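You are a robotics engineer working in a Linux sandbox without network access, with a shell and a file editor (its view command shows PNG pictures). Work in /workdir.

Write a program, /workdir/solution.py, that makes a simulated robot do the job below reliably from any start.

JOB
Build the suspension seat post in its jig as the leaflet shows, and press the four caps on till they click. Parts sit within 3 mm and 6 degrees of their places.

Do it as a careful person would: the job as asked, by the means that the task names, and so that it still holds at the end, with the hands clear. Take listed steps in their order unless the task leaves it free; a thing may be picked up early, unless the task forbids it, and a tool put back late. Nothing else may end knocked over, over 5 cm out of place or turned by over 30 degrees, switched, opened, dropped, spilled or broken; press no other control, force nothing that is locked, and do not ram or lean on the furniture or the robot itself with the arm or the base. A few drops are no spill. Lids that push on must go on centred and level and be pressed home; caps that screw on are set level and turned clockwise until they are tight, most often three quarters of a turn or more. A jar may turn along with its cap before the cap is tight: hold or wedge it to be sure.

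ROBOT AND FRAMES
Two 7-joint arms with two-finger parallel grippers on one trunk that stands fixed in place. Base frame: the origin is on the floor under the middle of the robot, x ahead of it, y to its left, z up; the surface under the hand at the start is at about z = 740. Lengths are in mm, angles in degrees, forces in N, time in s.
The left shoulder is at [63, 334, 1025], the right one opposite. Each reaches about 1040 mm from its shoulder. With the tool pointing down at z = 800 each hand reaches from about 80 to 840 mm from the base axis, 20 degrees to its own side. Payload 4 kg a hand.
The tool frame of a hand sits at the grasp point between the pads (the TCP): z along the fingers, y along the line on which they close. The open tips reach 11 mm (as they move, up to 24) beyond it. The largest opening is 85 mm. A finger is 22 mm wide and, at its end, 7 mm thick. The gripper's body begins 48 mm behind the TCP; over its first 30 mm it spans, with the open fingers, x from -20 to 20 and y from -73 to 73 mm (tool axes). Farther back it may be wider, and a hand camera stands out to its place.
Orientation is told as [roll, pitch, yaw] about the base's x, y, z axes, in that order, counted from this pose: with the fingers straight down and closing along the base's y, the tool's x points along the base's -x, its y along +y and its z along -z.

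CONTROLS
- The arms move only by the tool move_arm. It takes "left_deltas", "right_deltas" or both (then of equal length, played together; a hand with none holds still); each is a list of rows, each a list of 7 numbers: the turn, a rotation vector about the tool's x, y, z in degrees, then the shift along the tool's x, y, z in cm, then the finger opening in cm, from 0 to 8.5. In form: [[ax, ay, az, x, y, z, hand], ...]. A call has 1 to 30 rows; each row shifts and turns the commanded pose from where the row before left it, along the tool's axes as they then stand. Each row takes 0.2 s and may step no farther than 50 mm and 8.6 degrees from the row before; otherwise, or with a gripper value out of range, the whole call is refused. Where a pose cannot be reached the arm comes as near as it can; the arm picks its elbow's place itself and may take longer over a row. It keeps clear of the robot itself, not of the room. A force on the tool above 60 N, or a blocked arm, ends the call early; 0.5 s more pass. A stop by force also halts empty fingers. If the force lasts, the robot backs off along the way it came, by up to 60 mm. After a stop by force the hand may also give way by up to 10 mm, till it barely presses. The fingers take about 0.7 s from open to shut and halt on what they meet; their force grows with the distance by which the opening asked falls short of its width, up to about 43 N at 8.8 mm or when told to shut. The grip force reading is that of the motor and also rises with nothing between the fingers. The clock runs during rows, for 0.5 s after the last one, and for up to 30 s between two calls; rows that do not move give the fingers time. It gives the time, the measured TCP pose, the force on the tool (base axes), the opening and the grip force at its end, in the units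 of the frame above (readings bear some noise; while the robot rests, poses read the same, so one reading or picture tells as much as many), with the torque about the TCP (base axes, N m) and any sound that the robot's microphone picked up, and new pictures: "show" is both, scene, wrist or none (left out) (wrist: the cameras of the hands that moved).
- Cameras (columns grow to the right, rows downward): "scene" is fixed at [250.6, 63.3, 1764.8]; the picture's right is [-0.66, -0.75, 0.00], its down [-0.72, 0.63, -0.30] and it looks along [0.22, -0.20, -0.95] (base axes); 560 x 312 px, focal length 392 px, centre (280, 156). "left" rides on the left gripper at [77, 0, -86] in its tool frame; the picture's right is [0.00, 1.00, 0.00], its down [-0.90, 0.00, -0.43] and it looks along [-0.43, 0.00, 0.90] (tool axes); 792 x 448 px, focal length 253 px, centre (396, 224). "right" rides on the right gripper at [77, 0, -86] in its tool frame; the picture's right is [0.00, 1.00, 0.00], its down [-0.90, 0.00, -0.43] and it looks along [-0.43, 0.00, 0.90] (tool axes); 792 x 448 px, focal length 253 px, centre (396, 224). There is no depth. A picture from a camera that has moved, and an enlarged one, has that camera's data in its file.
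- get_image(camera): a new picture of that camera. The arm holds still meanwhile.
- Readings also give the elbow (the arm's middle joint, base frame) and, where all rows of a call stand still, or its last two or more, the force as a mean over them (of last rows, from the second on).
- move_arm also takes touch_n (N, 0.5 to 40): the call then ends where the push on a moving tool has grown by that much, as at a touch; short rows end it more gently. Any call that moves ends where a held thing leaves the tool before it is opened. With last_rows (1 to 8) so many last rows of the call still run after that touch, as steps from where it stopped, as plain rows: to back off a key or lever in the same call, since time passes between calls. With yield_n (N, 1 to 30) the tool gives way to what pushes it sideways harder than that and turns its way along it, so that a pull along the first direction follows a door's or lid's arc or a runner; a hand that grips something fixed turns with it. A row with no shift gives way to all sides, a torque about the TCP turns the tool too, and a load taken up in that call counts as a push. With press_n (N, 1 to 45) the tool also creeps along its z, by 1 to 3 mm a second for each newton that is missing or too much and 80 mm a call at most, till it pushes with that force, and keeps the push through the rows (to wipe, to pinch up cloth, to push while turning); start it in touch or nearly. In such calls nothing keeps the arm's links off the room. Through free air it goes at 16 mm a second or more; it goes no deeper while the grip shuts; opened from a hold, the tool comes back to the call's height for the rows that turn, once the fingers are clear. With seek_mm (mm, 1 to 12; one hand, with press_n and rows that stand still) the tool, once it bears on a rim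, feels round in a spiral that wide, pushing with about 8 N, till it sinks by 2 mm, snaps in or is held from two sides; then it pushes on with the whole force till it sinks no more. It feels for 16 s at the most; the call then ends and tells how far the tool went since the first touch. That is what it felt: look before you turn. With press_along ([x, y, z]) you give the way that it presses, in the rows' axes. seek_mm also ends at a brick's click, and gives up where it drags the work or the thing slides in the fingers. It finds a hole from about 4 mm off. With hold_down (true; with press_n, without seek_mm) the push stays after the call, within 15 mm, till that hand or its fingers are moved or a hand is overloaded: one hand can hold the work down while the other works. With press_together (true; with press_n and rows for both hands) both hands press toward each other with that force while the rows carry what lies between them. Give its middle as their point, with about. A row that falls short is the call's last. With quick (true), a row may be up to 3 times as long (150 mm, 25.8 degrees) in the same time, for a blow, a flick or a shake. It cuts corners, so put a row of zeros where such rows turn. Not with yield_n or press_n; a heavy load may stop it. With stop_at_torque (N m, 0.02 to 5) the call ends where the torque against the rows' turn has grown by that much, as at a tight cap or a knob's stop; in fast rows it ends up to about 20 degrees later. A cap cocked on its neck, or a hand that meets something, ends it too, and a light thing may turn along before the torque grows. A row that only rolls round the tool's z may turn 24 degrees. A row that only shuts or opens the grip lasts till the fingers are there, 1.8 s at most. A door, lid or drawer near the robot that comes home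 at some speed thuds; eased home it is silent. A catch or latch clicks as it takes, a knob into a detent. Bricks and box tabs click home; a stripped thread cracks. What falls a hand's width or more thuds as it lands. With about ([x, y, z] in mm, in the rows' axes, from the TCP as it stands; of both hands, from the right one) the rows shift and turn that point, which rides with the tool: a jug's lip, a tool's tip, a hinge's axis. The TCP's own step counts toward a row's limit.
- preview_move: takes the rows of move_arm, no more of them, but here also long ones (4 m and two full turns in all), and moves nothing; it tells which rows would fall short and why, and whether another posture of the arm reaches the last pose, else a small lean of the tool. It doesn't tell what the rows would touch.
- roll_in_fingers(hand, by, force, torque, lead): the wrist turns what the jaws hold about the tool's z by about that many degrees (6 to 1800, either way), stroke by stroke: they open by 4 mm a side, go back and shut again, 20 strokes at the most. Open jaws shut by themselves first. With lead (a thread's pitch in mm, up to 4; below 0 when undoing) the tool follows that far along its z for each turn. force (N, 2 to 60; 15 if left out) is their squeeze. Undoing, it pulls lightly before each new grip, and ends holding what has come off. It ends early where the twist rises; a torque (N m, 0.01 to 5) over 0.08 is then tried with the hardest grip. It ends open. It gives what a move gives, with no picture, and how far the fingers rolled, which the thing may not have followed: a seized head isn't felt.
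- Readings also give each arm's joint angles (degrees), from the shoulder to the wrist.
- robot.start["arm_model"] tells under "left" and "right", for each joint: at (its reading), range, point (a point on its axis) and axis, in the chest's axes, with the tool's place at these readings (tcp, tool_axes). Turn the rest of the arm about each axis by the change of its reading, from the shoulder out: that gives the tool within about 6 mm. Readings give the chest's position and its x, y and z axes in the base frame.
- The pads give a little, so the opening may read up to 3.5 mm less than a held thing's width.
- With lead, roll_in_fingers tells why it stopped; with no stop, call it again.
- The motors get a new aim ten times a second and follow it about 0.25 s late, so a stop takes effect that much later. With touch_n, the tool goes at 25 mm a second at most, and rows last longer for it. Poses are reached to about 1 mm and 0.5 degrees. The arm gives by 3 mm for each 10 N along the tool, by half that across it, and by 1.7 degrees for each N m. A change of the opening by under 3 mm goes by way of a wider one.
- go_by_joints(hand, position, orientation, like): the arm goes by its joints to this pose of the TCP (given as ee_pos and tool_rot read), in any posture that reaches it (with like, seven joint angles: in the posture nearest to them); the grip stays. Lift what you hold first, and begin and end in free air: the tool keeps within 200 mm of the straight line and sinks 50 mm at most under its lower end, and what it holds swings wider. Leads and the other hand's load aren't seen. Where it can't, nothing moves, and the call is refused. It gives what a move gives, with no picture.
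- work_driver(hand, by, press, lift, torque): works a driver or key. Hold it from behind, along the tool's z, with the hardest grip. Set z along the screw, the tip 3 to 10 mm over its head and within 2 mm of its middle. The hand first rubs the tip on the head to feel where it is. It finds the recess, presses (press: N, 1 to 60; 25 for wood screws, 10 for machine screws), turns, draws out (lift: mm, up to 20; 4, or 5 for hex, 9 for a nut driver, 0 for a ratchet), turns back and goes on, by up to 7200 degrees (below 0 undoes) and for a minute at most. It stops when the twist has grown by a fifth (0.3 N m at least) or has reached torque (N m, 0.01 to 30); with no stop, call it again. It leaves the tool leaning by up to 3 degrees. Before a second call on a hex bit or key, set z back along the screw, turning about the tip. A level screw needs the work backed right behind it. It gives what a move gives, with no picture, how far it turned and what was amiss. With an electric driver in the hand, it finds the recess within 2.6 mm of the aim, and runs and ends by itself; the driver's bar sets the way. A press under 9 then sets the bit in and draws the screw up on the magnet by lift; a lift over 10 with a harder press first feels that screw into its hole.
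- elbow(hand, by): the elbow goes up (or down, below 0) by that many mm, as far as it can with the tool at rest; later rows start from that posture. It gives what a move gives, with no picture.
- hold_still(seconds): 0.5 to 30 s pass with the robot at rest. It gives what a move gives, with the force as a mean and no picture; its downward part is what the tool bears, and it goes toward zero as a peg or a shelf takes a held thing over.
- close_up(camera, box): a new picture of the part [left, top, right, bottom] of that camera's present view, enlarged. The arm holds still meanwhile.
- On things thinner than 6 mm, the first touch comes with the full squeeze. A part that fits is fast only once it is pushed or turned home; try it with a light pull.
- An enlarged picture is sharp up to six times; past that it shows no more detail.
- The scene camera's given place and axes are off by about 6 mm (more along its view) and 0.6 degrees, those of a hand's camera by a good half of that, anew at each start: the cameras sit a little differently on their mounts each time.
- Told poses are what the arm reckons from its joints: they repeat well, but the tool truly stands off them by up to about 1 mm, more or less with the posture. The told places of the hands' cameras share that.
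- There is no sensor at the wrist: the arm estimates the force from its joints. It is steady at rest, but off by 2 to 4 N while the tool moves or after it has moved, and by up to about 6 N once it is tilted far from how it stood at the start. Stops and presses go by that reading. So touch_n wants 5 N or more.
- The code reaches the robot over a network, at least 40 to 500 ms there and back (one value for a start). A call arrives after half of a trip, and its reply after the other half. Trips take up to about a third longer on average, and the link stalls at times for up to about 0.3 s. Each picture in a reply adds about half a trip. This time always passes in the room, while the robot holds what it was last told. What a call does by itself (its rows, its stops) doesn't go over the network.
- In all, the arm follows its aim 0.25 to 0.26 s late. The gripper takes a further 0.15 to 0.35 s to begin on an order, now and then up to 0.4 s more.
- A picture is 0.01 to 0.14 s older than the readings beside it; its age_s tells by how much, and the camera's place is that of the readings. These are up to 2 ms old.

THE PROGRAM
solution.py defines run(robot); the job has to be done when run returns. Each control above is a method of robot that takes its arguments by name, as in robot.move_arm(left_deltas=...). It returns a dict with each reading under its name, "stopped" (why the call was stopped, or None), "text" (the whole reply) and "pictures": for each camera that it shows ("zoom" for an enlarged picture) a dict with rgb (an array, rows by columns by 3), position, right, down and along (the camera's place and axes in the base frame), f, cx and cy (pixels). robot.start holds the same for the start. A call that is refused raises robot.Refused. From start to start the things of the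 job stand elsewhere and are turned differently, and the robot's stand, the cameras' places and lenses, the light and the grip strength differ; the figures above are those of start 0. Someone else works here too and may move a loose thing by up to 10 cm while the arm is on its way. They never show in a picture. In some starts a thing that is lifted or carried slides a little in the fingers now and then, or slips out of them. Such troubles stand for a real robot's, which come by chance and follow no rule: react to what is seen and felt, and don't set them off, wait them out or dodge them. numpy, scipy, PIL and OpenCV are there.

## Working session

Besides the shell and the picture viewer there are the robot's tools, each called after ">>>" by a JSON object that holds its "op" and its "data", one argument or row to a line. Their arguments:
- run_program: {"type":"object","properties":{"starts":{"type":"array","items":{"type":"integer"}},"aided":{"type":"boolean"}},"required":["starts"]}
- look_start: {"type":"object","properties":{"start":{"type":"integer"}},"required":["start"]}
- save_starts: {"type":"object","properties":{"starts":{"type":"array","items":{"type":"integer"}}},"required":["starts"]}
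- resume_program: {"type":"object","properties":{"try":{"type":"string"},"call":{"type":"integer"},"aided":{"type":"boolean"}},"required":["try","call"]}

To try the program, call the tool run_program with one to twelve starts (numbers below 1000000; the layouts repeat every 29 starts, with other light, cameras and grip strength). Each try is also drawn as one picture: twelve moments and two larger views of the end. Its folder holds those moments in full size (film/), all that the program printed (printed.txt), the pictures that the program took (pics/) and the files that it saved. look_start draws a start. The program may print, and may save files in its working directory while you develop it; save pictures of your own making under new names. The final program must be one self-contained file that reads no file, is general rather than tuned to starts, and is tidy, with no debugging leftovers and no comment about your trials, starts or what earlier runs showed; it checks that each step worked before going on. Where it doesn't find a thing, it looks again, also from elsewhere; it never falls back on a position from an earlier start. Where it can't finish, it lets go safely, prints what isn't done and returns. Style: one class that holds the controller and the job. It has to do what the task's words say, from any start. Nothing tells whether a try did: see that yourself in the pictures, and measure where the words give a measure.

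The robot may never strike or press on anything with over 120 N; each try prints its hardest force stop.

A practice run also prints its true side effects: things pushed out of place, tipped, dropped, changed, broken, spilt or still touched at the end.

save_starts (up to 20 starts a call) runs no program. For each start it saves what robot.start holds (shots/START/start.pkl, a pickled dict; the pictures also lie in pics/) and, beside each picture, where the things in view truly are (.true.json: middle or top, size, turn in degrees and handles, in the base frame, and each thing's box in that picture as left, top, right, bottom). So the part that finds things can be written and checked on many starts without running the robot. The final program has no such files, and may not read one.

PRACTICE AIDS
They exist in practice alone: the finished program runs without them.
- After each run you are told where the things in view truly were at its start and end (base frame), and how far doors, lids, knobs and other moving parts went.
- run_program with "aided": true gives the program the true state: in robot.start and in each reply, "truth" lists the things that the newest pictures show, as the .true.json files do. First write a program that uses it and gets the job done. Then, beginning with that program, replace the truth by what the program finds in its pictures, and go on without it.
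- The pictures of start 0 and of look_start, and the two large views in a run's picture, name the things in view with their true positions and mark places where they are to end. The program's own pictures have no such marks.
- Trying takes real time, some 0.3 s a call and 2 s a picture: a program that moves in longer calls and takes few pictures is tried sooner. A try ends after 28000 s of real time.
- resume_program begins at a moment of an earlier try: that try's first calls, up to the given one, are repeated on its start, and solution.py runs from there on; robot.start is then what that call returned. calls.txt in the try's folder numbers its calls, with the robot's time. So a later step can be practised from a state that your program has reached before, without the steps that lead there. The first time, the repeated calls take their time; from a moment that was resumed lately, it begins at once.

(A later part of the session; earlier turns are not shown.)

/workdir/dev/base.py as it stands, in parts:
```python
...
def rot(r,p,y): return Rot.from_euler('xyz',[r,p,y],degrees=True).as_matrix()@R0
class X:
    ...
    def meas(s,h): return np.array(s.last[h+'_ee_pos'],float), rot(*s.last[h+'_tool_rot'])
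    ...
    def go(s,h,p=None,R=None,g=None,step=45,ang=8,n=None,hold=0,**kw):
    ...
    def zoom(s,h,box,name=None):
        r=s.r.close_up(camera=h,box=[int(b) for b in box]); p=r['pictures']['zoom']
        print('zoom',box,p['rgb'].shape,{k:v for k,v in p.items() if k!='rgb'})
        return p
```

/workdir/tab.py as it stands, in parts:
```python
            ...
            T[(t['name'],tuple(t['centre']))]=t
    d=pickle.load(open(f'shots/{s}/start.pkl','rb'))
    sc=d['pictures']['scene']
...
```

>>> {"op": "run_program", "data": {
  "starts": [1],
  "aided": true
}}

```text
start 1: the program ran to its end; ended at 8 s after 6 calls; force stops 0; side effects: none; picture: runs/004_start1/film.png
truly, at the start (base frame, mm): pivot pin middle [348.0, -132.0, 777.0], turned 67.0 degrees; red link middle [435.0, -125.0, 763.0], turned -90.0 degrees; pivot pin middle [487.0, 57.0, 777.0], turned -176.0 degrees; red link middle [480.0, -125.0, 763.0], turned -90.0 degrees; pivot pin middle [295.0, -129.0, 777.0], turned 81.0 degrees; red link middle [525.0, -125.0, 763.0], turned -90.0 degrees; pivot pin middle [363.0, -211.0, 777.0], turned -121.0 degrees; red link middle [570.0, -125.0, 763.0], turned -90.0 degrees; seat post middle [530.0, 225.0, 773.0], turned -90.0 degrees; saddle cradle middle [530.0, 10.0, 773.0], turned 90.0 degrees; rubber damper middle [541.0, 498.0, 752.0], turned 134.0 degrees; pin cap middle [406.0, 450.0, 758.0], turned 108.0 degrees; pin cap middle [293.0, 114.0, 758.0], turned -24.0 degrees; pin cap middle [319.0, 508.0, 746.0], turned -140.0 degrees; pin cap middle [586.0, 406.0, 758.0], turned 25.0 degrees; post jig middle [380.0, 168.0, 768.0], turned -90.0 degrees
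truly, at the end (base frame, mm): pivot pin middle [348.0, -132.0, 777.0], turned 67.0 degrees; red link middle [435.0, -125.0, 763.0], turned -90.0 degrees; pivot pin middle [487.0, 57.0, 777.0], turned -176.0 degrees; red link middle [480.0, -125.0, 763.0], turned -90.0 degrees; pivot pin middle [295.0, -129.0, 777.0], turned 81.0 degrees; red link middle [525.0, -125.0, 763.0], turned -90.0 degrees; pivot pin middle [363.0, -211.0, 777.0], turned -121.0 degrees; red link middle [570.0, -125.0, 763.0], turned -90.0 degrees; seat post middle [530.0, 225.0, 773.0], turned -90.0 degrees; saddle cradle middle [530.0, 10.0, 773.0], turned 90.0 degrees; rubber damper middle [541.0, 498.0, 752.0], turned 134.0 degrees; pin cap middle [406.0, 450.0, 758.0], turned 108.0 degrees; pin cap middle [293.0, 114.0, 758.0], turned -24.0 degrees; pin cap middle [319.0, 508.0, 746.0], turned -140.0 degrees; pin cap middle [586.0, 406.0, 758.0], turned 25.0 degrees; post work board middle [440.0, 100.0, 750.0], turned -90.0 degrees
0, 72.0, 25.0], 'yaw': 90.0, 'tilt': 0, 'foot_top_z': [761.0, 786.0]}, {'name': 'rubber damper', 'centre': [541.0, 498.0, 752.0], 'size': [38.0, 38.0, 24.0], 'yaw': 134.0, 'tilt': 0, 'foot_top_z': [740.0, 764.0]}, {'name': 'pin cap', 'centre': [406.0, 450.0, 758.0], 'size': [18.0, 18.0, 13.0], 'yaw': 108.0, 'tilt': 0, 'foot_top_z': [752.0, 765.0]}, {'name': 'pin cap', 'centre': [293.0, 114.0, 758.0], 'size': [18.0, 18.0, 13.0], 'yaw': -24.0, 'tilt': 0, 'foot_top_z': [752.0, 765.0]}, {'name': 'pin cap', 'centre': [319.0, 508.0, 746.0], 'size': [18.0, 18.0, 13.0], 'yaw': -140.0, 'tilt': 0, 'foot_top_z': [740.0, 753.0]}, {'name': 'pin cap', 'centre': [586.0, 406.0, 758.0], 'size': [18.0, 18.0, 13.0], 'yaw': 25.0, 'tilt': 0, 'foot_top_z': [752.0, 765.0]}, {'name':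 'post jig', 'centre': [380.0, 168.0, 768.0], 'size': [315.0, 120.0, 32.0], 'yaw': -90.0, 'tilt': 0, 'foot_top_z': [752.0, 784.0]}]
left t 2.0 want [ 520  150 1020] got [520.5, 149.7, 1020.6] [0.0, -39.8, 0.2] F [2.5, -0.5, -1.1] w 85.3 0.2 stop None
time: 2.0
left_ee_pos: [520.5, 149.7, 1020.6]
left_tool_rot: [0.0, -39.8, 0.2]
left_contact_force: [2.5, -0.5, -1.1]
left_wrist_torque: [-0.17, 0.19, 0.1]
left_gripper_width: 85.3
left_gripper_force: 0.2
left_joint angles: [7.7, 10.8, -30.9, 116.0, 57.1, 34.0, 100.0]
left_elbow: [135.0, 325.9, 1439.1]
right_ee_pos: [466.4, -279.1, 1068.6]
right_tool_rot: [0.0, 0.0, 0.0]
right_contact_force: [0.5, 1.1, -1.8]
right_wrist_torque: [-0.15, 0.12, -0.01]
right_gripper_width: 85.3
right_gripper_force: 0.1
right_joint angles: [-39.7, 33.0, -79.8, 84.9, 32.4, 88.7, 141.1]
right_elbow: [225.0, -480.9, 1380.9]
left joints allow a turn about the tool's z of: [80.0, -280.0]
chest position: [-0.1, 0.0, 1024.8]
chest axes: [[1.0, 0.0, 0.0], [0.0, 1.0, 0.0], [0.0, 0.0, 1.0]]
taken
zoom [200, 60, 600, 400] (448, 792, 3) {'position': array([ 405.9,  150.1, 1038. ]), 'right': array([-4.1e-03,  1.0e+00, -7.0e-04]), 'down': array([0.418 , 0.0023, 0.9084]), 'along': array([ 0.9084,  0.0034, -0.418 ]), 'f': 333.7, 'cx': 390.7, 'cy': 216.1, 'age_s': 0.027}
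2.99 times; it has an f, cx and cy of its own
left t 7.0 want [500 150 950] got [499.9, 149.7, 949.6] [-0.2, -54.9, 0.3] F [1.7, -0.5, 0.4] w 85.3 0.1 stop None
zoom [200, 60, 600, 400] (448, 792, 3) {'position': array([385.2, 150.5, 936.8]), 'right': array([-3.3e-03,  1.0e+00, -9.0e-04]), 'down': array([0.1678, 0.0014, 0.9858]), 'along': array([ 0.9858,  0.0031, -0.1678]), 'f': 333.7, 'cx': 390.7, 'cy': 216.1, 'age_s': 0.048}
```

```bash
cd /workdir; ls -R runs/004_start1; cat runs/004_start1/calls.txt; cat runs/004_start1/pics/*zoom*.json
```

```text
runs/004_start1:
calls.txt
film
film.png
pics
printed.txt
solution.py

runs/004_start1/film:
00_0s.png
01_0s.png
02_2s.png
03_2s.png
04_2s.png
05_2s.png
06_7s.png
07_7s.png
08_7s.png
09_7s.png
10_8s.png
11_8s.png

runs/004_start1/pics:
000_left.json
000_left.png
000_right.json
000_right.png
000_scene.json
000_scene.png
001_left.json
001_left.png
001_scene.json
001_scene.png
002_left.json
002_left.png
003_zoom.json
003_zoom.png
004_zoom.json
004_zoom.png
005_left.json
005_left.png
005_scene.json
005_scene.png
006_zoom.json
006_zoom.png
1 2.0 s move_arm
2 3.0 s get_image
3 3.7 s close_up
4 4.4 s close_up
5 7.0 s move_arm
6 7.9 s close_up
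{"position": [405.9, 150.1, 1038.0], "right": [-0.0041, 1.0, -0.0007], "down": [0.418, 0.0023, 0.9084], "along": [0.9084, 0.0034, -0.418], "f": 333.7, "cx": 390.7, "cy": 216.1, "age_s": 0.027}{"position": [405.9, 150.1, 1038.0], "right": [-0.0041, 1.0, -0.0007], "down": [0.4181, 0.0023, 0.9084], "along": [0.9084, 0.0034, -0.4181], "f": 756.4, "cx": 384.1, "cy": 370.3, "age_s": 0.048}{"position": [385.2, 150.5, 936.8], "right": [-0.0033, 1.0, -0.0009], "down": [0.1678, 0.0014, 0.9858], "along": [0.9858, 0.0031, -0.1678], "f": 333.7, "cx": 390.7, "cy": 216.1, "age_s": 0.048}
```

View /workdir/runs/004_start1/film.png

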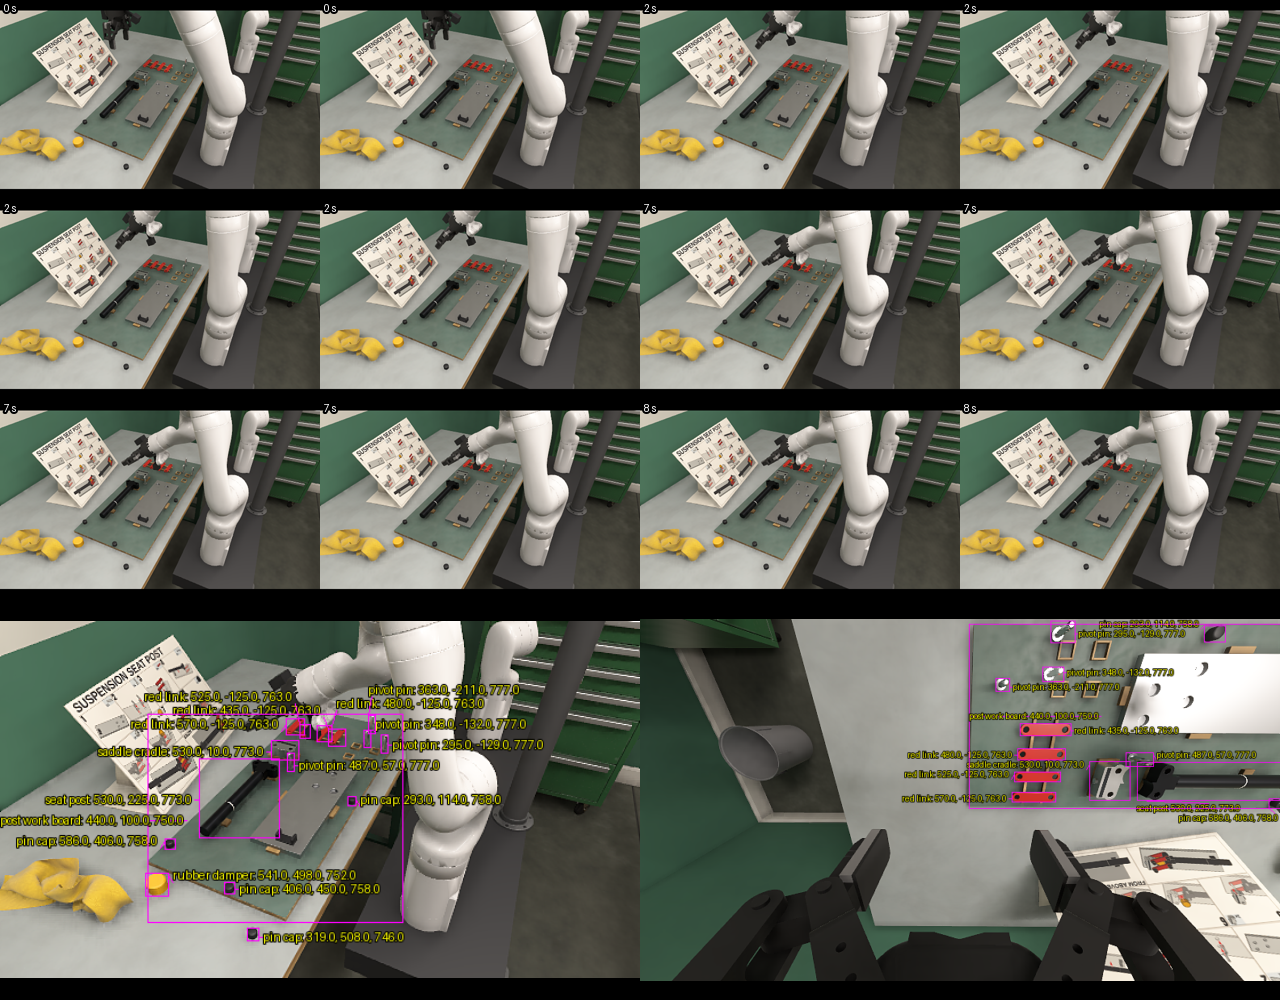

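View /workdir/runs/004_start1/pics/001_left.png

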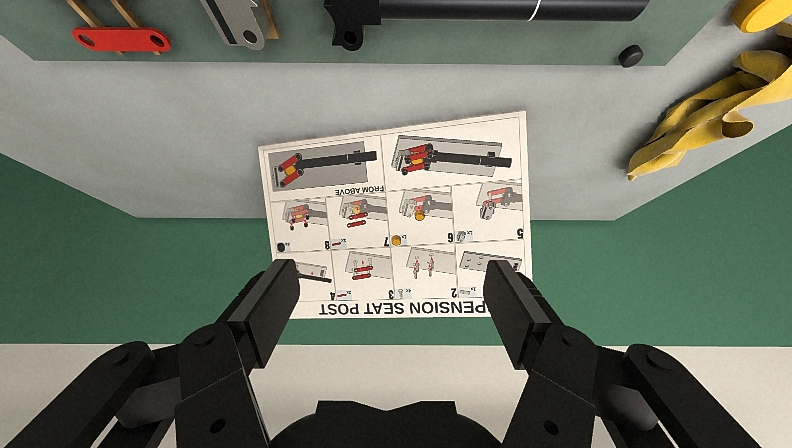

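View /workdir/runs/004_start1/pics/004_zoom.png

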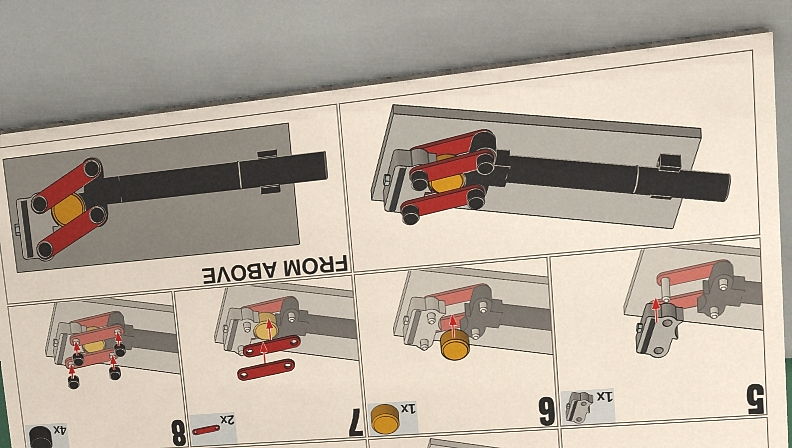

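```bash
cd /workdir; cat > dev/e2.py <<'E'
def run(robot):
    x=X(robot)
    P={}
    def shot(name,h,box=None):
        if box is None: p=x.r.get_image(camera=h)['pictures'][h]
        else: p=x.zoom(h,box)
        P[name]=p
    x.go('left',[560,150,1000],rot(0,-50,0))
    shot('full','left')
    for i,u in enumerate([230,340,450]):
        for j,v in enumerate([30,95,160,225]):
            shot(f'l{i}{j}','left',[u,v,u+132,v+74])
    pickle.dump(P,open('shots.pkl','wb'))
E
cat dev/base.py dev/e2.py > solution.py
```

```text
(no output)
```

>>> {"op": "run_program", "data": {
  "starts": [1]
}}

```text
start 1: the program ran to its end; ended at 12 s after 14 calls; force stops 0; side effects: none; picture: runs/005_start1/film.png
truly, at the start (base frame, mm): pivot pin middle [348.0, -132.0, 777.0], turned 67.0 degrees; red link middle [435.0, -125.0, 763.0], turned -90.0 degrees; pivot pin middle [487.0, 57.0, 777.0], turned -176.0 degrees; red link middle [480.0, -125.0, 763.0], turned -90.0 degrees; pivot pin middle [295.0, -129.0, 777.0], turned 81.0 degrees; red link middle [525.0, -125.0, 763.0], turned -90.0 degrees; pivot pin middle [363.0, -211.0, 777.0], turned -121.0 degrees; red link middle [570.0, -125.0, 763.0], turned -90.0 degrees; seat post middle [530.0, 225.0, 773.0], turned -90.0 degrees; saddle cradle middle [530.0, 10.0, 773.0], turned 90.0 degrees; rubber damper middle [541.0, 498.0, 752.0], turned 134.0 degrees; pin cap middle [406.0, 450.0, 758.0], turned 108.0 degrees; pin cap middle [293.0, 114.0, 758.0], turned -24.0 degrees; pin cap middle [319.0, 508.0, 746.0], turned -140.0 degrees; pin cap middle [586.0, 406.0, 758.0], turned 25.0 degrees; post jig middle [380.0, 168.0, 768.0], turned -90.0 degrees
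truly, at the end (base frame, mm): pivot pin middle [348.0, -132.0, 777.0], turned 67.0 degrees; red link middle [435.0, -125.0, 763.0], turned -90.0 degrees; pivot pin middle [487.0, 57.0, 777.0], turned -176.0 degrees; red link middle [480.0, -125.0, 763.0], turned -90.0 degrees; pivot pin middle [295.0, -129.0, 777.0], turned 81.0 degrees; red link middle [525.0, -125.0, 763.0], turned -90.0 degrees; pivot pin middle [363.0, -211.0, 777.0], turned -121.0 degrees; red link middle [570.0, -125.0, 763.0], turned -90.0 degrees; seat post middle [530.0, 225.0, 773.0], turned -90.0 degrees; saddle cradle middle [530.0, 10.0, 773.0], turned 90.0 degrees; rubber damper middle [541.0, 498.0, 752.0], turned 134.0 degrees; pin cap middle [406.0, 450.0, 758.0], turned 108.0 degrees; pin cap middle [293.0, 114.0, 758.0], turned -24.0 degrees; pin cap middle [319.0, 508.0, 746.0], turned -140.0 degrees; pin cap middle [586.0, 406.0, 758.0], turned 25.0 degrees; post work board middle [440.0, 100.0, 750.0], turned -90.0 degrees
.967 , -0.0011, -0.2548]), 'f': 1519.6, 'cx': 996.0, 'cy': 386.0, 'age_s': 0.045}
zoom [230, 225, 362, 299] (448, 792, 3) {'position': array([444. , 150.8, 997.4]), 'right': array([0.0019, 1.    , 0.0033]), 'down': array([ 0.2547, -0.0036,  0.967 ]), 'along': array([ 0.967 , -0.0011, -0.2547]), 'f': 1519.6, 'cx': 996.0, 'cy': -4.0, 'age_s': 0.036}
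zoom [340, 30, 472, 104] (448, 792, 3) {'position': array([444. , 150.8, 997.4]), 'right': array([0.0019, 1.    , 0.0033]), 'down': array([ 0.2548, -0.0036,  0.967 ]), 'along': array([ 0.967 , -0.001 , -0.2548]), 'f': 1519.6, 'cx': 336.0, 'cy': 1166.0, 'age_s': 0.04}
zoom [340, 95, 472, 169] (448, 792, 3) {'position': array([444. , 150.8, 997.4]), 'right': array([0.0019, 1.    , 0.0033]), 'down': array([ 0.2548, -0.0036,  0.967 ]), 'along': array([ 0.967 , -0.0011, -0.2548]), 'f': 1519.6, 'cx': 336.0, 'cy': 776.0, 'age_s': 0.041}
zoom [340, 160, 472, 234] (448, 792, 3) {'position': array([444. , 150.8, 997.4]), 'right': array([0.0019, 1.    , 0.0033]), 'down': array([ 0.2547, -0.0036,  0.967 ]), 'along': array([ 0.967 , -0.0011, -0.2547]), 'f': 1519.6, 'cx': 336.0, 'cy': 386.0, 'age_s': 0.028}
zoom [340, 225, 472, 299] (448, 792, 3) {'position': array([444. , 150.8, 997.4]), 'right': array([0.0019, 1.    , 0.0033]), 'down': array([ 0.2547, -0.0036,  0.967 ]), 'along': array([ 0.967 , -0.0011, -0.2547]), 'f': 1519.6, 'cx': 336.0, 'cy': -4.0, 'age_s': 0.019}
zoom [450, 30, 582, 104] (448, 792, 3) {'position': array([444. , 150.8, 997.4]), 'right': array([0.0019, 1.    , 0.0033]), 'down': array([ 0.2548, -0.0036,  0.967 ]), 'along': array([ 0.967 , -0.0011, -0.2548]), 'f': 1519.6, 'cx': -324.0, 'cy': 1166.0, 'age_s': 0.03}
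zoom [450, 95, 582, 169] (448, 792, 3) {'position': array([444. , 150.8, 997.4]), 'right': array([0.0019, 1.    , 0.0033]), 'down': array([ 0.2547, -0.0036,  0.967 ]), 'along': array([ 0.967 , -0.0011, -0.2547]), 'f': 1519.6, 'cx': -324.0, 'cy': 776.0, 'age_s': 0.024}
zoom [450, 160, 582, 234] (448, 792, 3) {'position': array([444. , 150.8, 997.4]), 'right': array([0.0019, 1.    , 0.0033]), 'down': array([ 0.2547, -0.0036,  0.967 ]), 'along': array([ 0.967 , -0.0011, -0.2547]), 'f': 1519.6, 'cx': -324.0, 'cy': 386.0, 'age_s': 0.045}
zoom [450, 225, 582, 299] (448, 792, 3) {'position': array([444. , 150.8, 997.4]), 'right': array([0.0019, 1.    , 0.0033]), 'down': array([ 0.2548, -0.0036,  0.967 ]), 'along': array([ 0.967 , -0.0011, -0.2548]), 'f': 1519.6, 'cx': -324.0, 'cy': -4.0, 'age_s': 0.036}
```

```bash
cd /workdir; ls runs/005_start1; cat > dev/mosaic.py <<'E'
import pickle,numpy as np,cv2
from PIL import Image
P=pickle.load(open('runs/005_start1/shots.pkl','rb'))
M=np.zeros((448*6,792*6,3),np.uint8)
for k,p in P.items():
    if k=='full': continue
    x0=int(round(396*6-p['cx'])); y0=int(round(224*6-p['cy']))
    M[y0:y0+448,x0:x0+792]=p['rgb']
M=M[30*6:300*6,230*6:582*6][::-1,::-1]
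Image.fromarray(M).save('pics/leaf.png'); print(M.shape)
E
python3 dev/mosaic.py
```

```text
calls.txt
film
film.png
pics
printed.txt
shots.pkl
solution.py
(1620, 2112, 3)
```

View /workdir/pics/leaf.png

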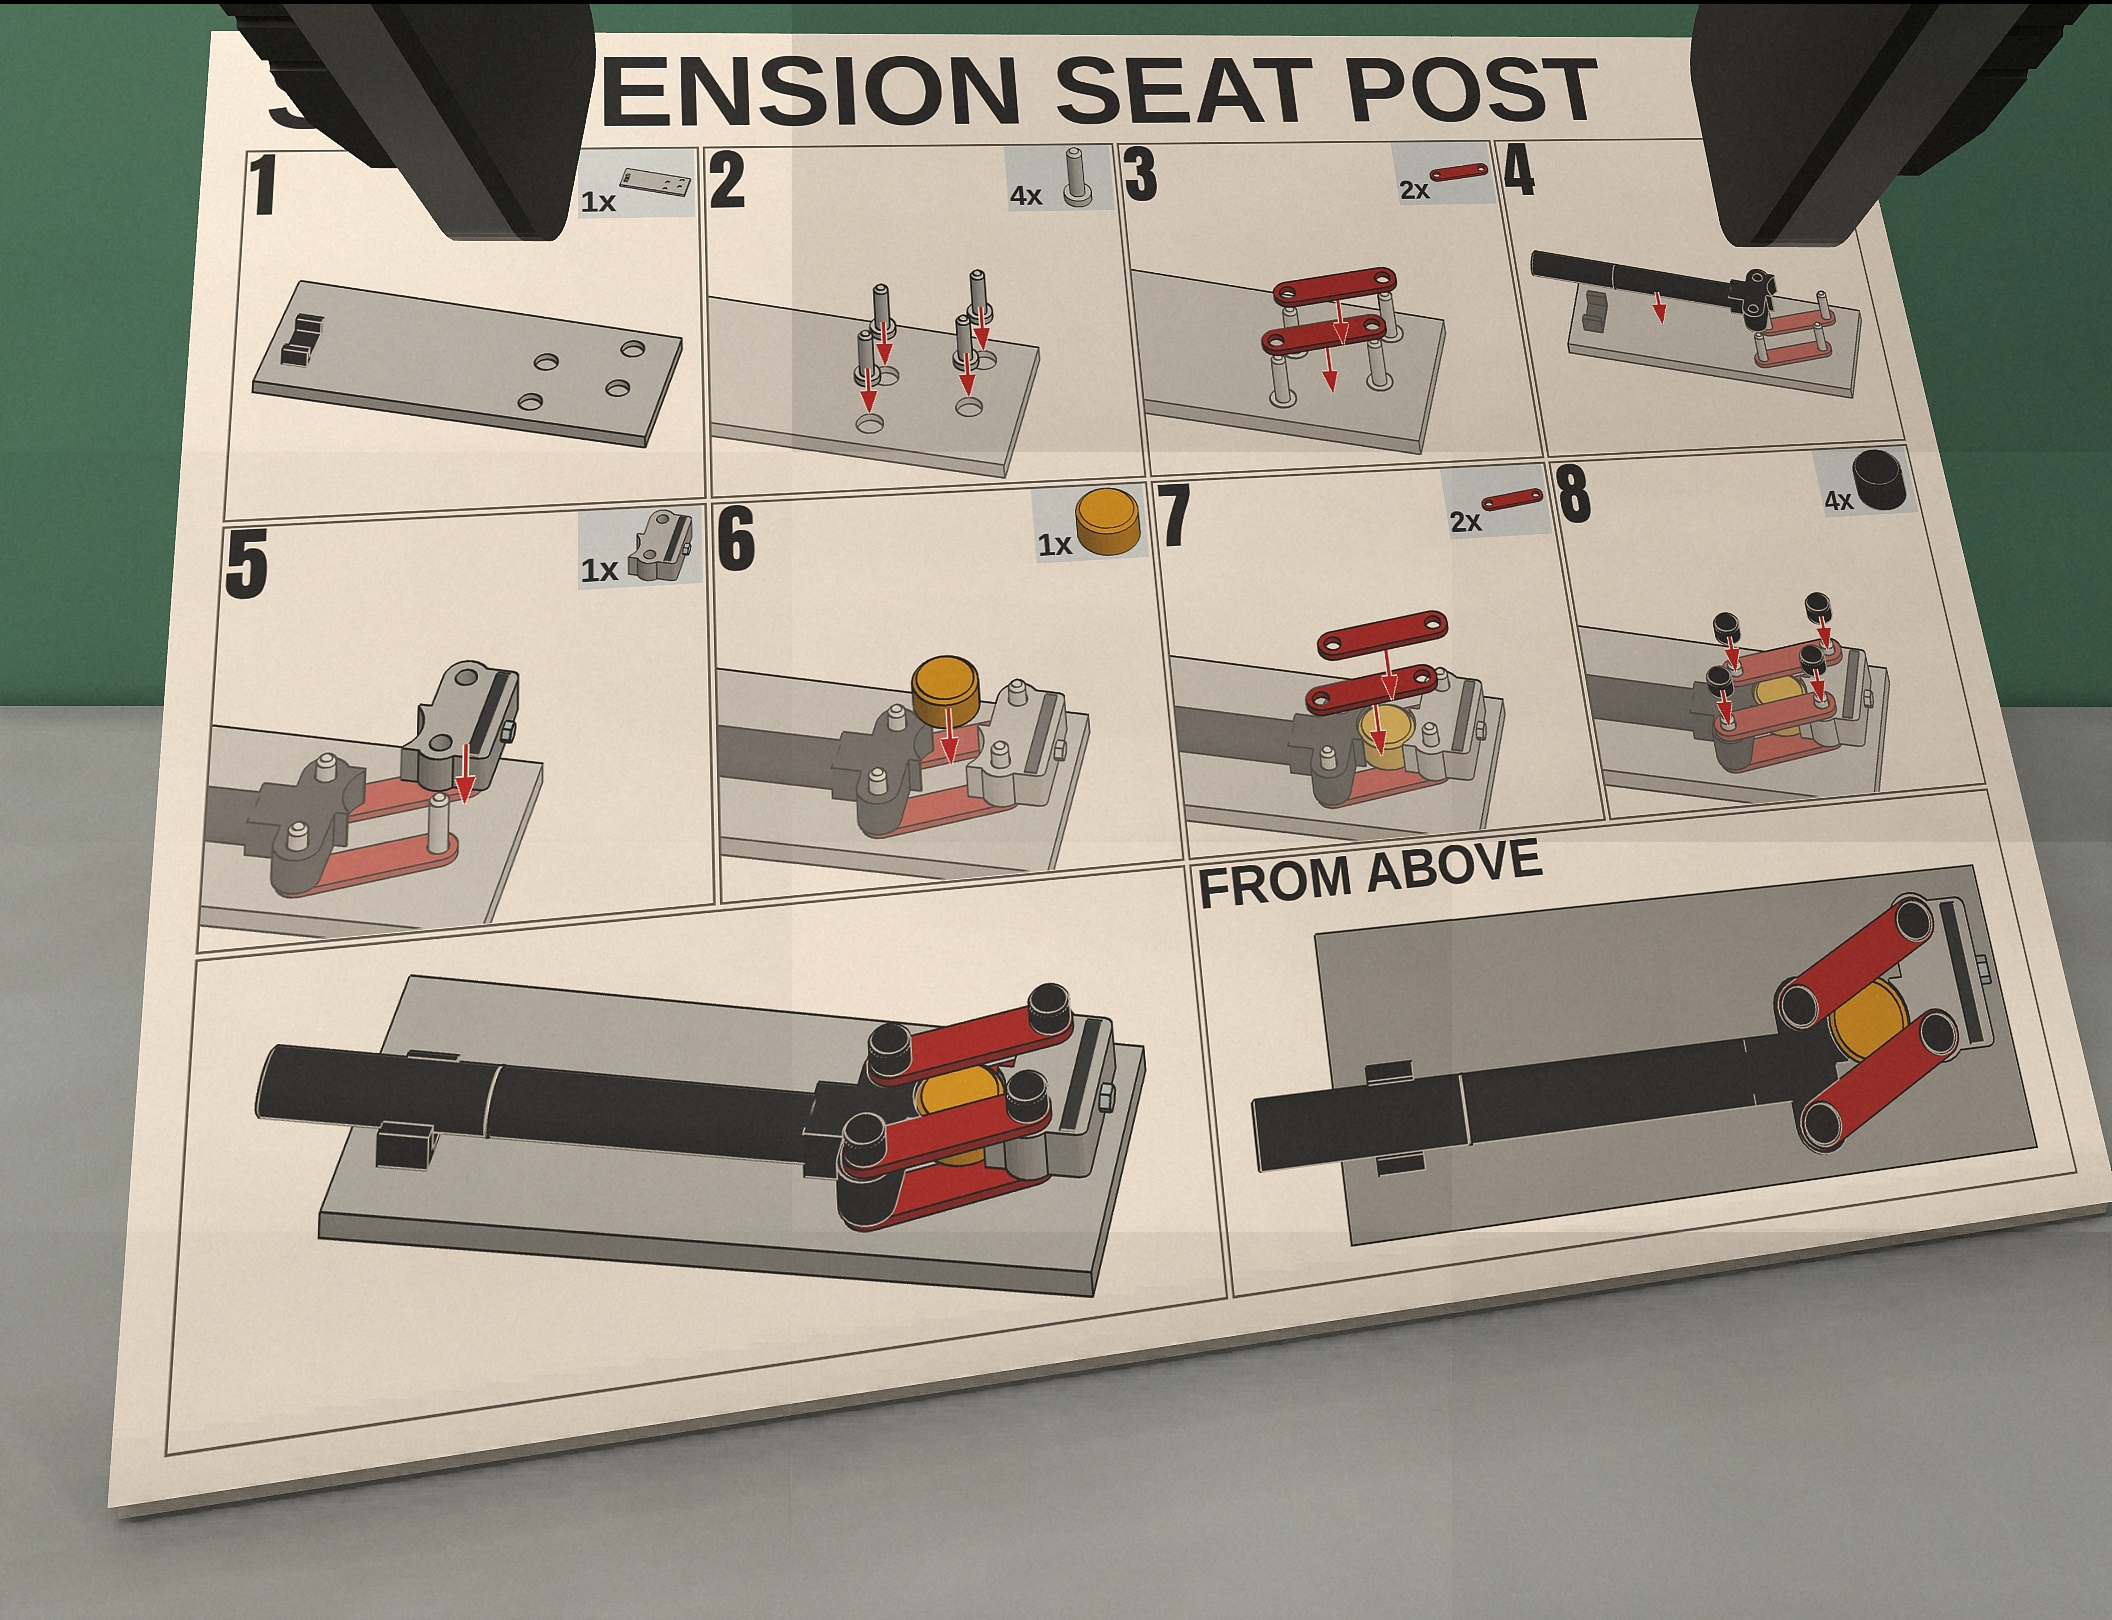

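```bash
cd /workdir; cat > dev/sheet.py <<'E'
import pickle,numpy as np,cv2,sys
from PIL import Image
def sheet(ims,cols,name,labels=None,scale=1):
    h=max(i.shape[0] for i in ims); w=max(i.shape[1] for i in ims)
    rows=(len(ims)+cols-1)//cols
    M=np.zeros((rows*h,cols*w,3),np.uint8)
    for k,i in enumerate(ims):
        i=np.ascontiguousarray(i).copy()
        if i.ndim==2: i=np.dstack([i]*3)
        if labels: cv2.putText(i,str(labels[k]),(4,18),0,0.6,(0,0,0),3);cv2.putText(i,str(labels[k]),(4,18),0,0.6,(255,255,0),1)
        M[k//cols*h:k//cols*h+i.shape[0],k%cols*w:k%cols*w+i.shape[1]]=i
    if scale!=1: M=cv2.resize(M,None,fx=scale,fy=scale,interpolation=cv2.INTER_AREA)
    Image.fromarray(M).save(name)
if __name__=='__main__':
    D=[pickle.load(open(f'shots/{s}/start.pkl','rb')) for s in range(32)]
    sheet([d['pictures']['scene']['rgb'] for d in D[:16]],4,'pics/sc_a.png',list(range(16)))
    sheet([d['pictures']['scene']['rgb'] for d in D[16:]],4,'pics/sc_b.png',list(range(16,32)))
    for n,a in enumerate(range(0,32,8)):
        sheet([d['pictures'][c]['rgb'][:330] for d in D[a:a+8] for c in ('right','left')],2,f'pics/w_{n}.png',[f'{s}{c}' for s in range(a,a+8) for c in 'RL'])
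E
python3 dev/sheet.py
```

```text
(no output)
```

View /workdir/pics/sc_a.png

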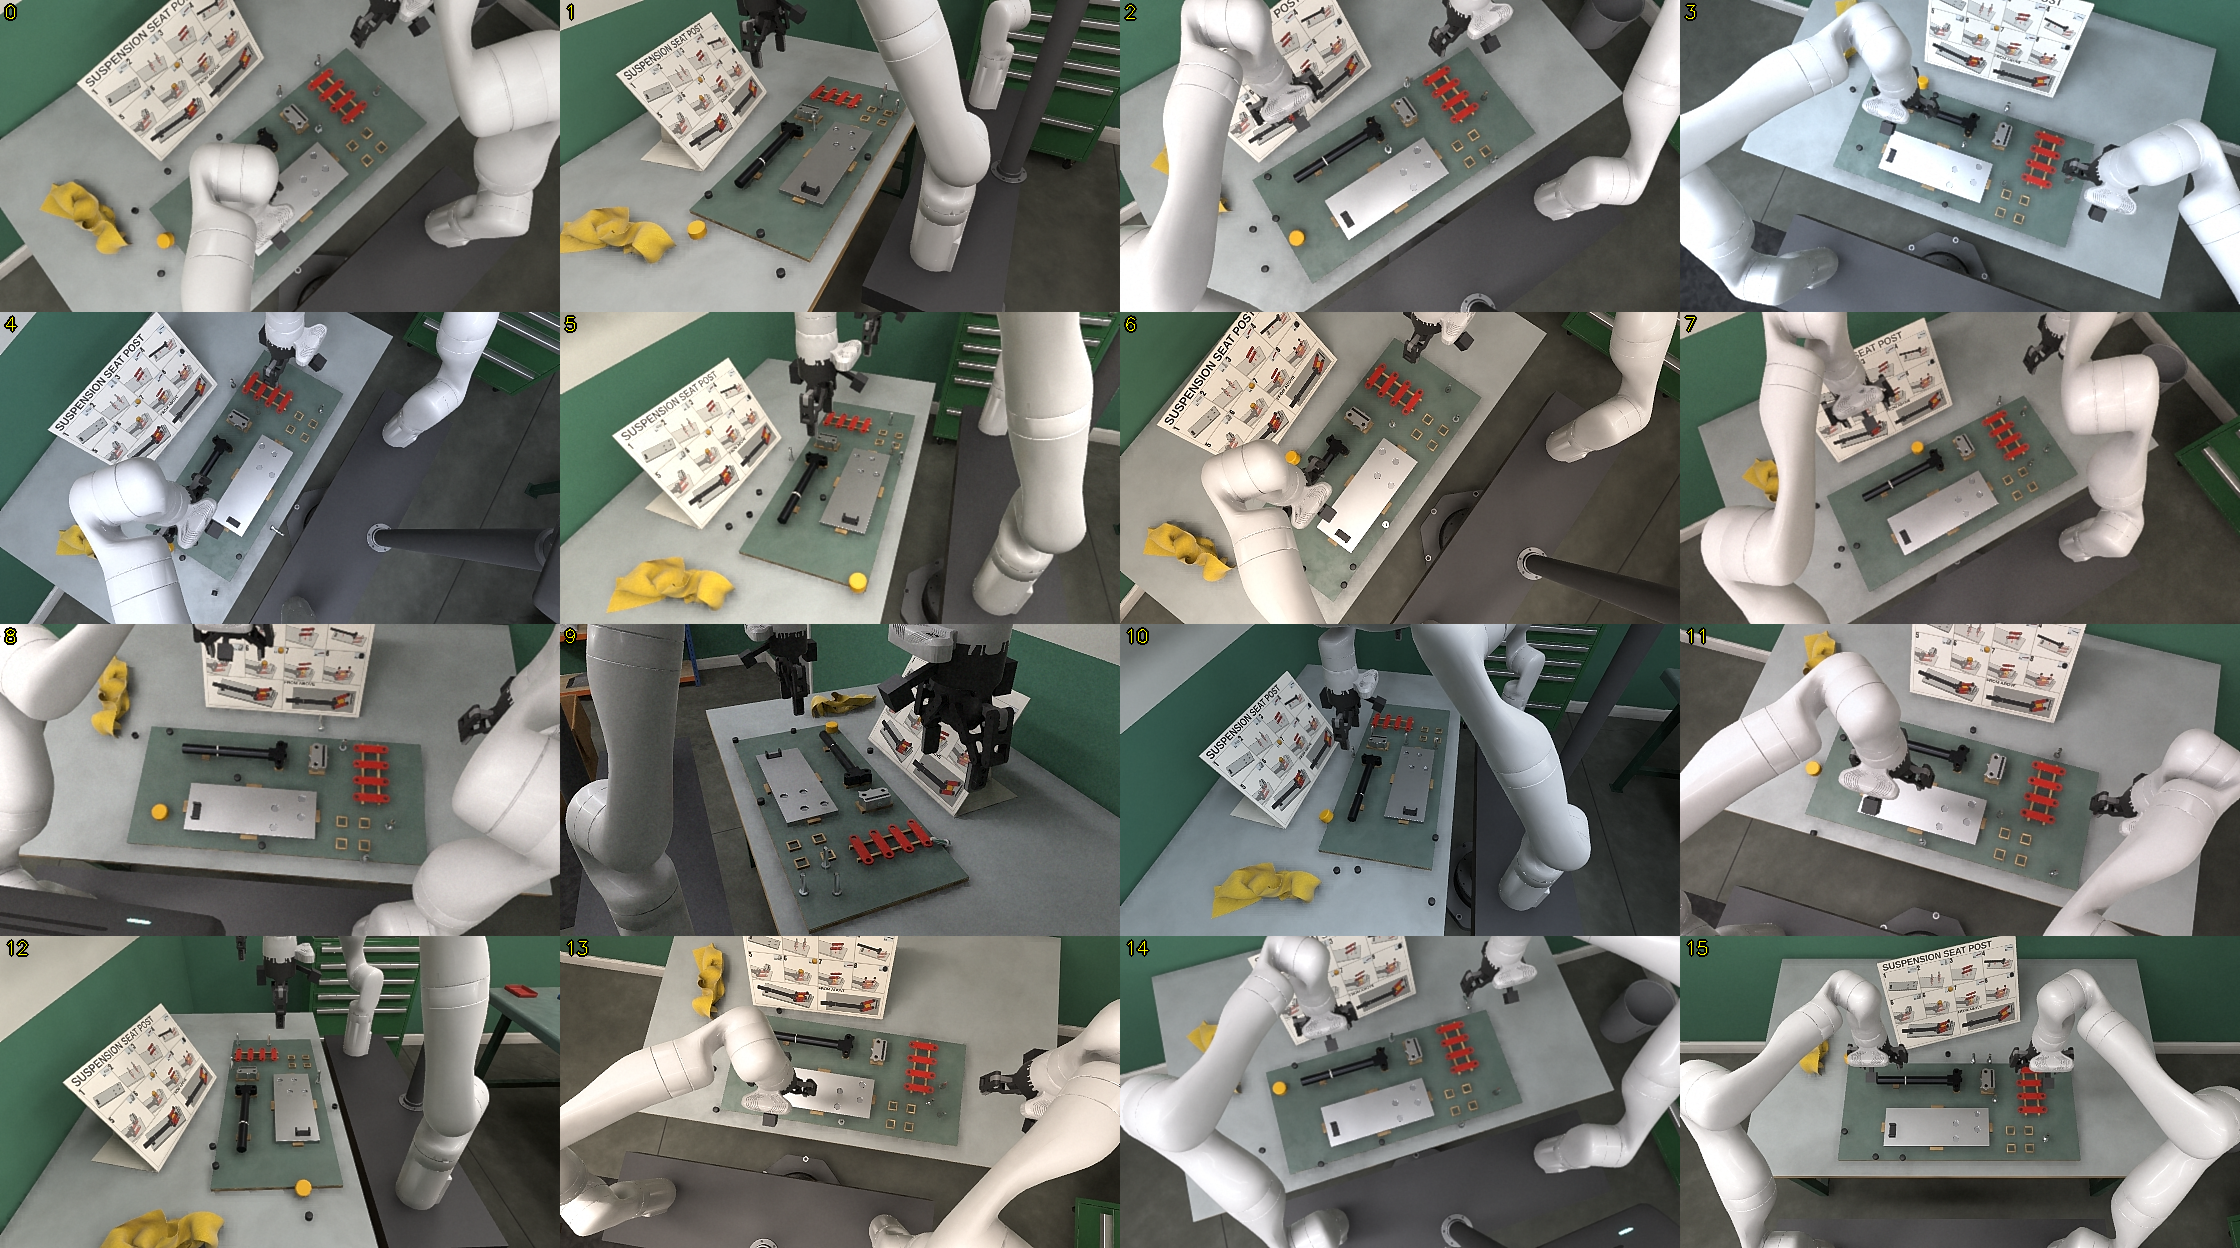

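View /workdir/pics/sc_b.png

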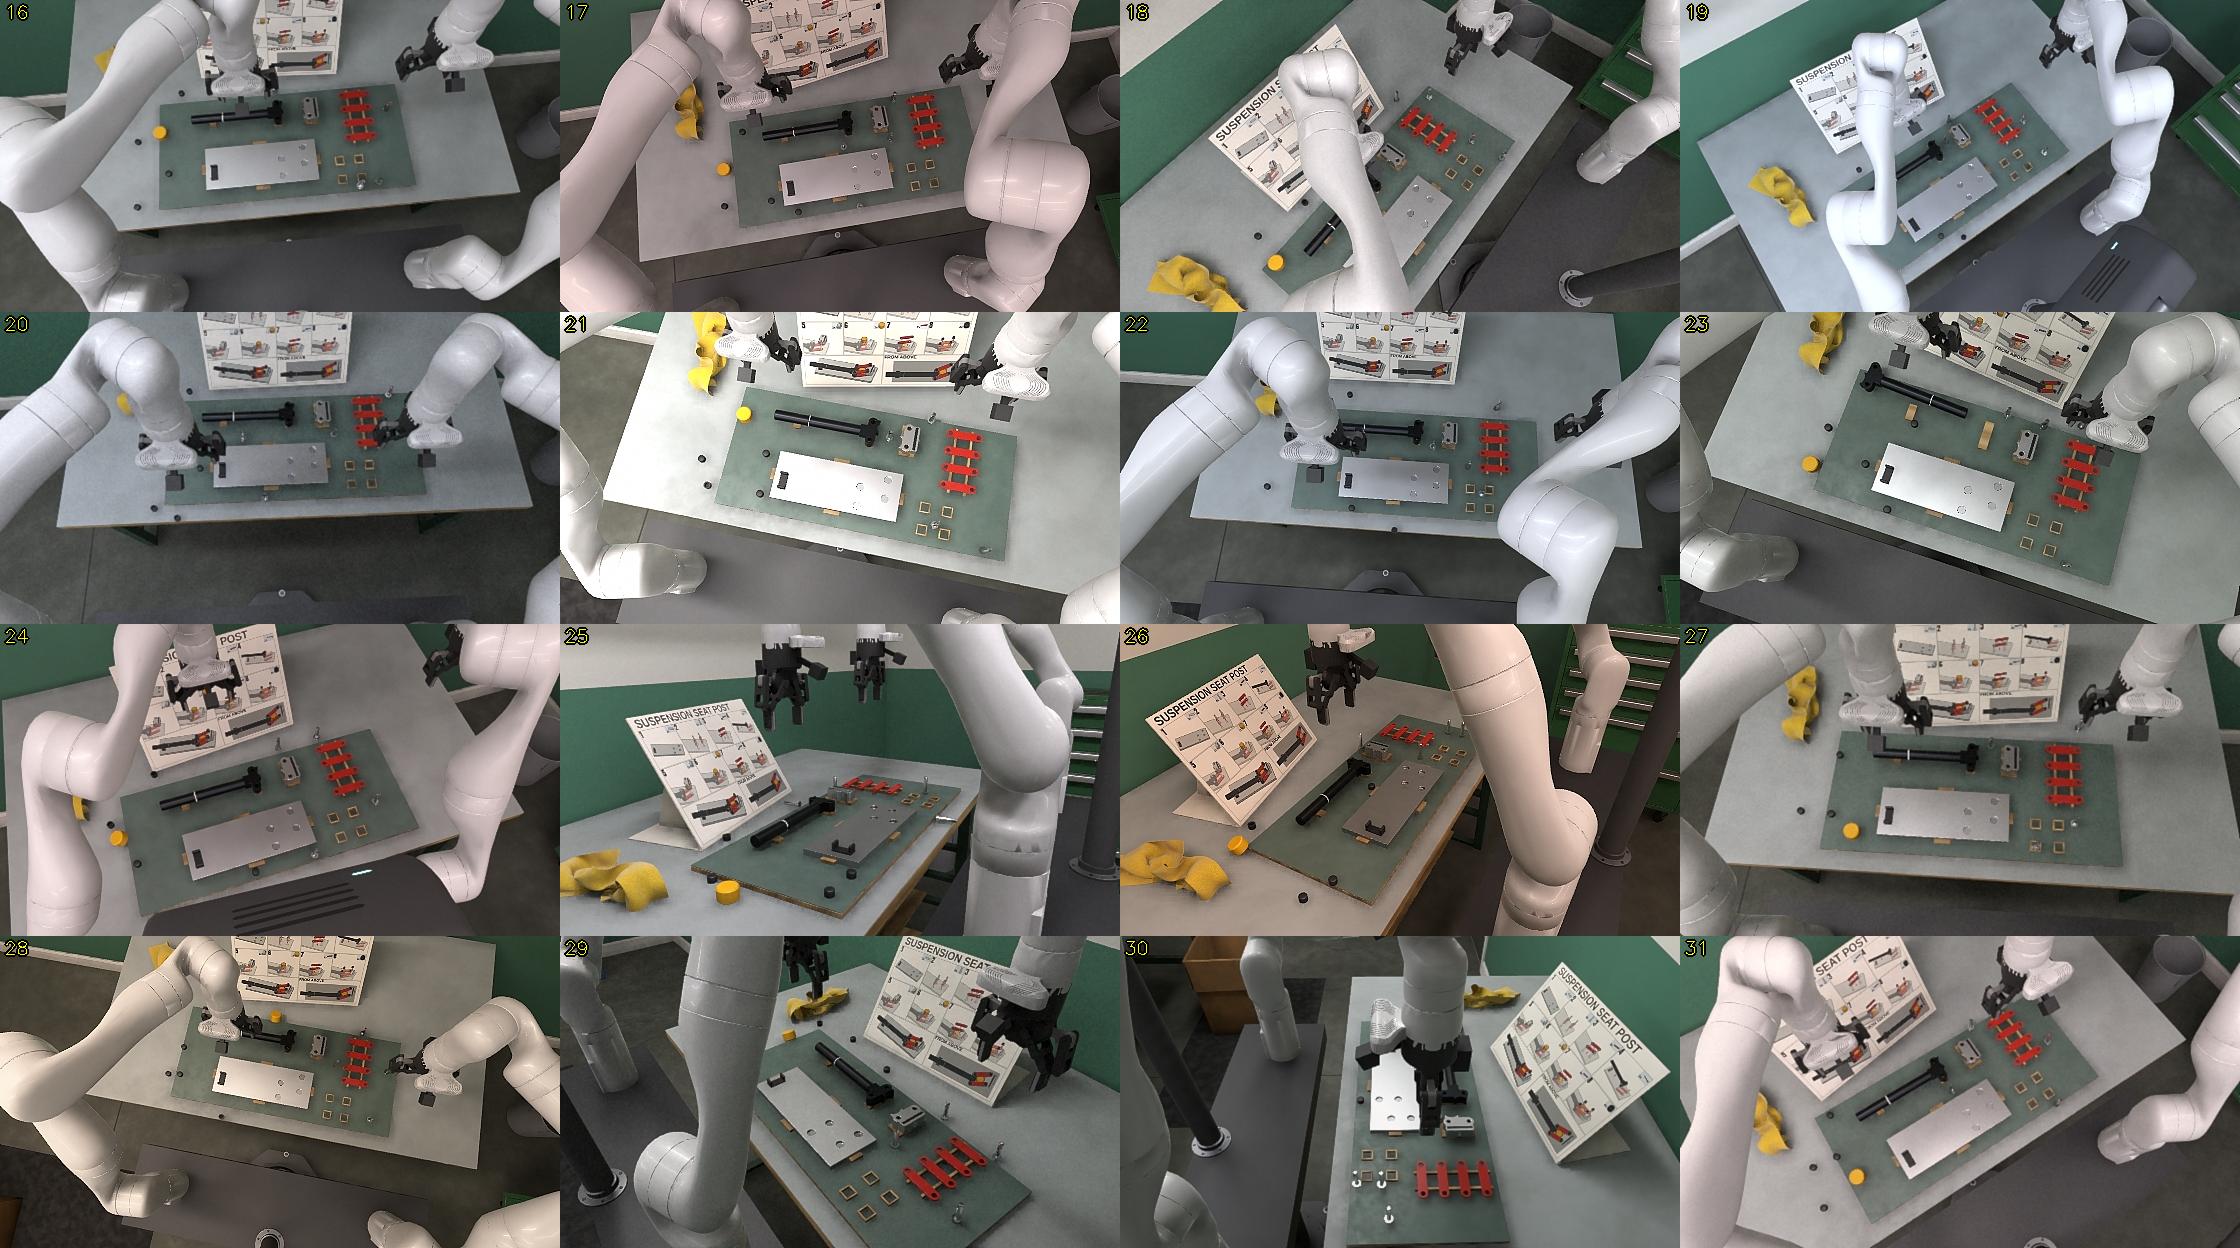

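```bash
cd /workdir; cat >> dev/base.py <<'E'
    def cam(s,h):
        p,R=s.meas(h)
        c,sn=0.9031,0.4294
        return p+R@np.array([77,0,-86.]),R@np.array([[0,1,0],[-c,0,-sn],[-sn,0,c]]).T
    def aim(s,h,P,k=6):
        C,A=s.cam(h); q=A.T@(np.array(P,float)-C); u=396+253.3*q[0]/q[2]; v=224+253.3*q[1]/q[2]
        w,hh=792/k,448/k
        l=np.clip(u-w/2,0,792-w); t=np.clip(v-hh/2,0,448-hh)
        p=s.r.close_up(camera=h,box=[int(l),int(t),int(l)+int(w),int(t)+int(hh)])['pictures']['zoom']
        p=dict(p); p['tool']=s.meas(h); return p
E
cat > dev/e3.py <<'E'
def run(robot):
    x=X(robot); P={}
    # camera straight above a point: tool pitched back 25.4 deg would put fingers close; keep the tool upright
    x.go('left',[400,350,1000])
    def top(name,p,hgt=130,k=3,yaw=0,off=0):
        R=rot(0,0,yaw); p=np.array(p,float)
        t=p+np.array([0,0,hgt-86])-R@np.array([77-off,0,0])
        x.go(h,t,R); P[name]=x.aim(h,p,k)
    h='right'
    x.go(h,[420,-100,950])
    top('jig',[380,-30,766],160,2)
    top('jigc',[380,-30,766],160,4,off=60)
    top('rest',[380,195,780],160,4,off=40)
    top('posthead',[530,20,786],150,3)
    top('posthead2',[530,20,786],150,3,off=100)
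    top('cradle',[530,-90,786],150,3)
    top('cradle2',[530,-90,786],150,3,off=100)
    top('link',[480,-225,766],160,2)
    top('link2',[480,-225,766],160,2,off=100)
    top('pin',[495,-150,777],160,4,off=100)
    top('pin2',[495,-150,777],160,6,off=0)
    top('sq',[330,-150,760],160,2,off=0)
    x.go(h,[420,-300,1000])
    h='left'
    top('pinlie',[234,153,745],150,3,off=0)
    top('pinlie2',[234,153,745],150,3,off=0,yaw=-45)
    top('cap',[296,280,758],130,6,off=60)
    top('caplie',[302,410,749],130,6,off=60)
    top('caplie2',[302,410,749],130,6,off=80,yaw=-60)
    top('damper',[501,375,758],150,4,off=80)
    top('damper2',[501,375,758],150,4,off=80,yaw=-60)
    top('postend',[530,220,775],150,2,off=80)
    P['open']=x.r.get_image(camera='left')['pictures']['left']
    x.go(h,g=0,hold=5); P['shut']=x.r.get_image(camera='left')['pictures']['left']
    pickle.dump(P,open('shots.pkl','wb'))
E
cat dev/base.py dev/e3.py > solution.py
```

```text
(no output)
```

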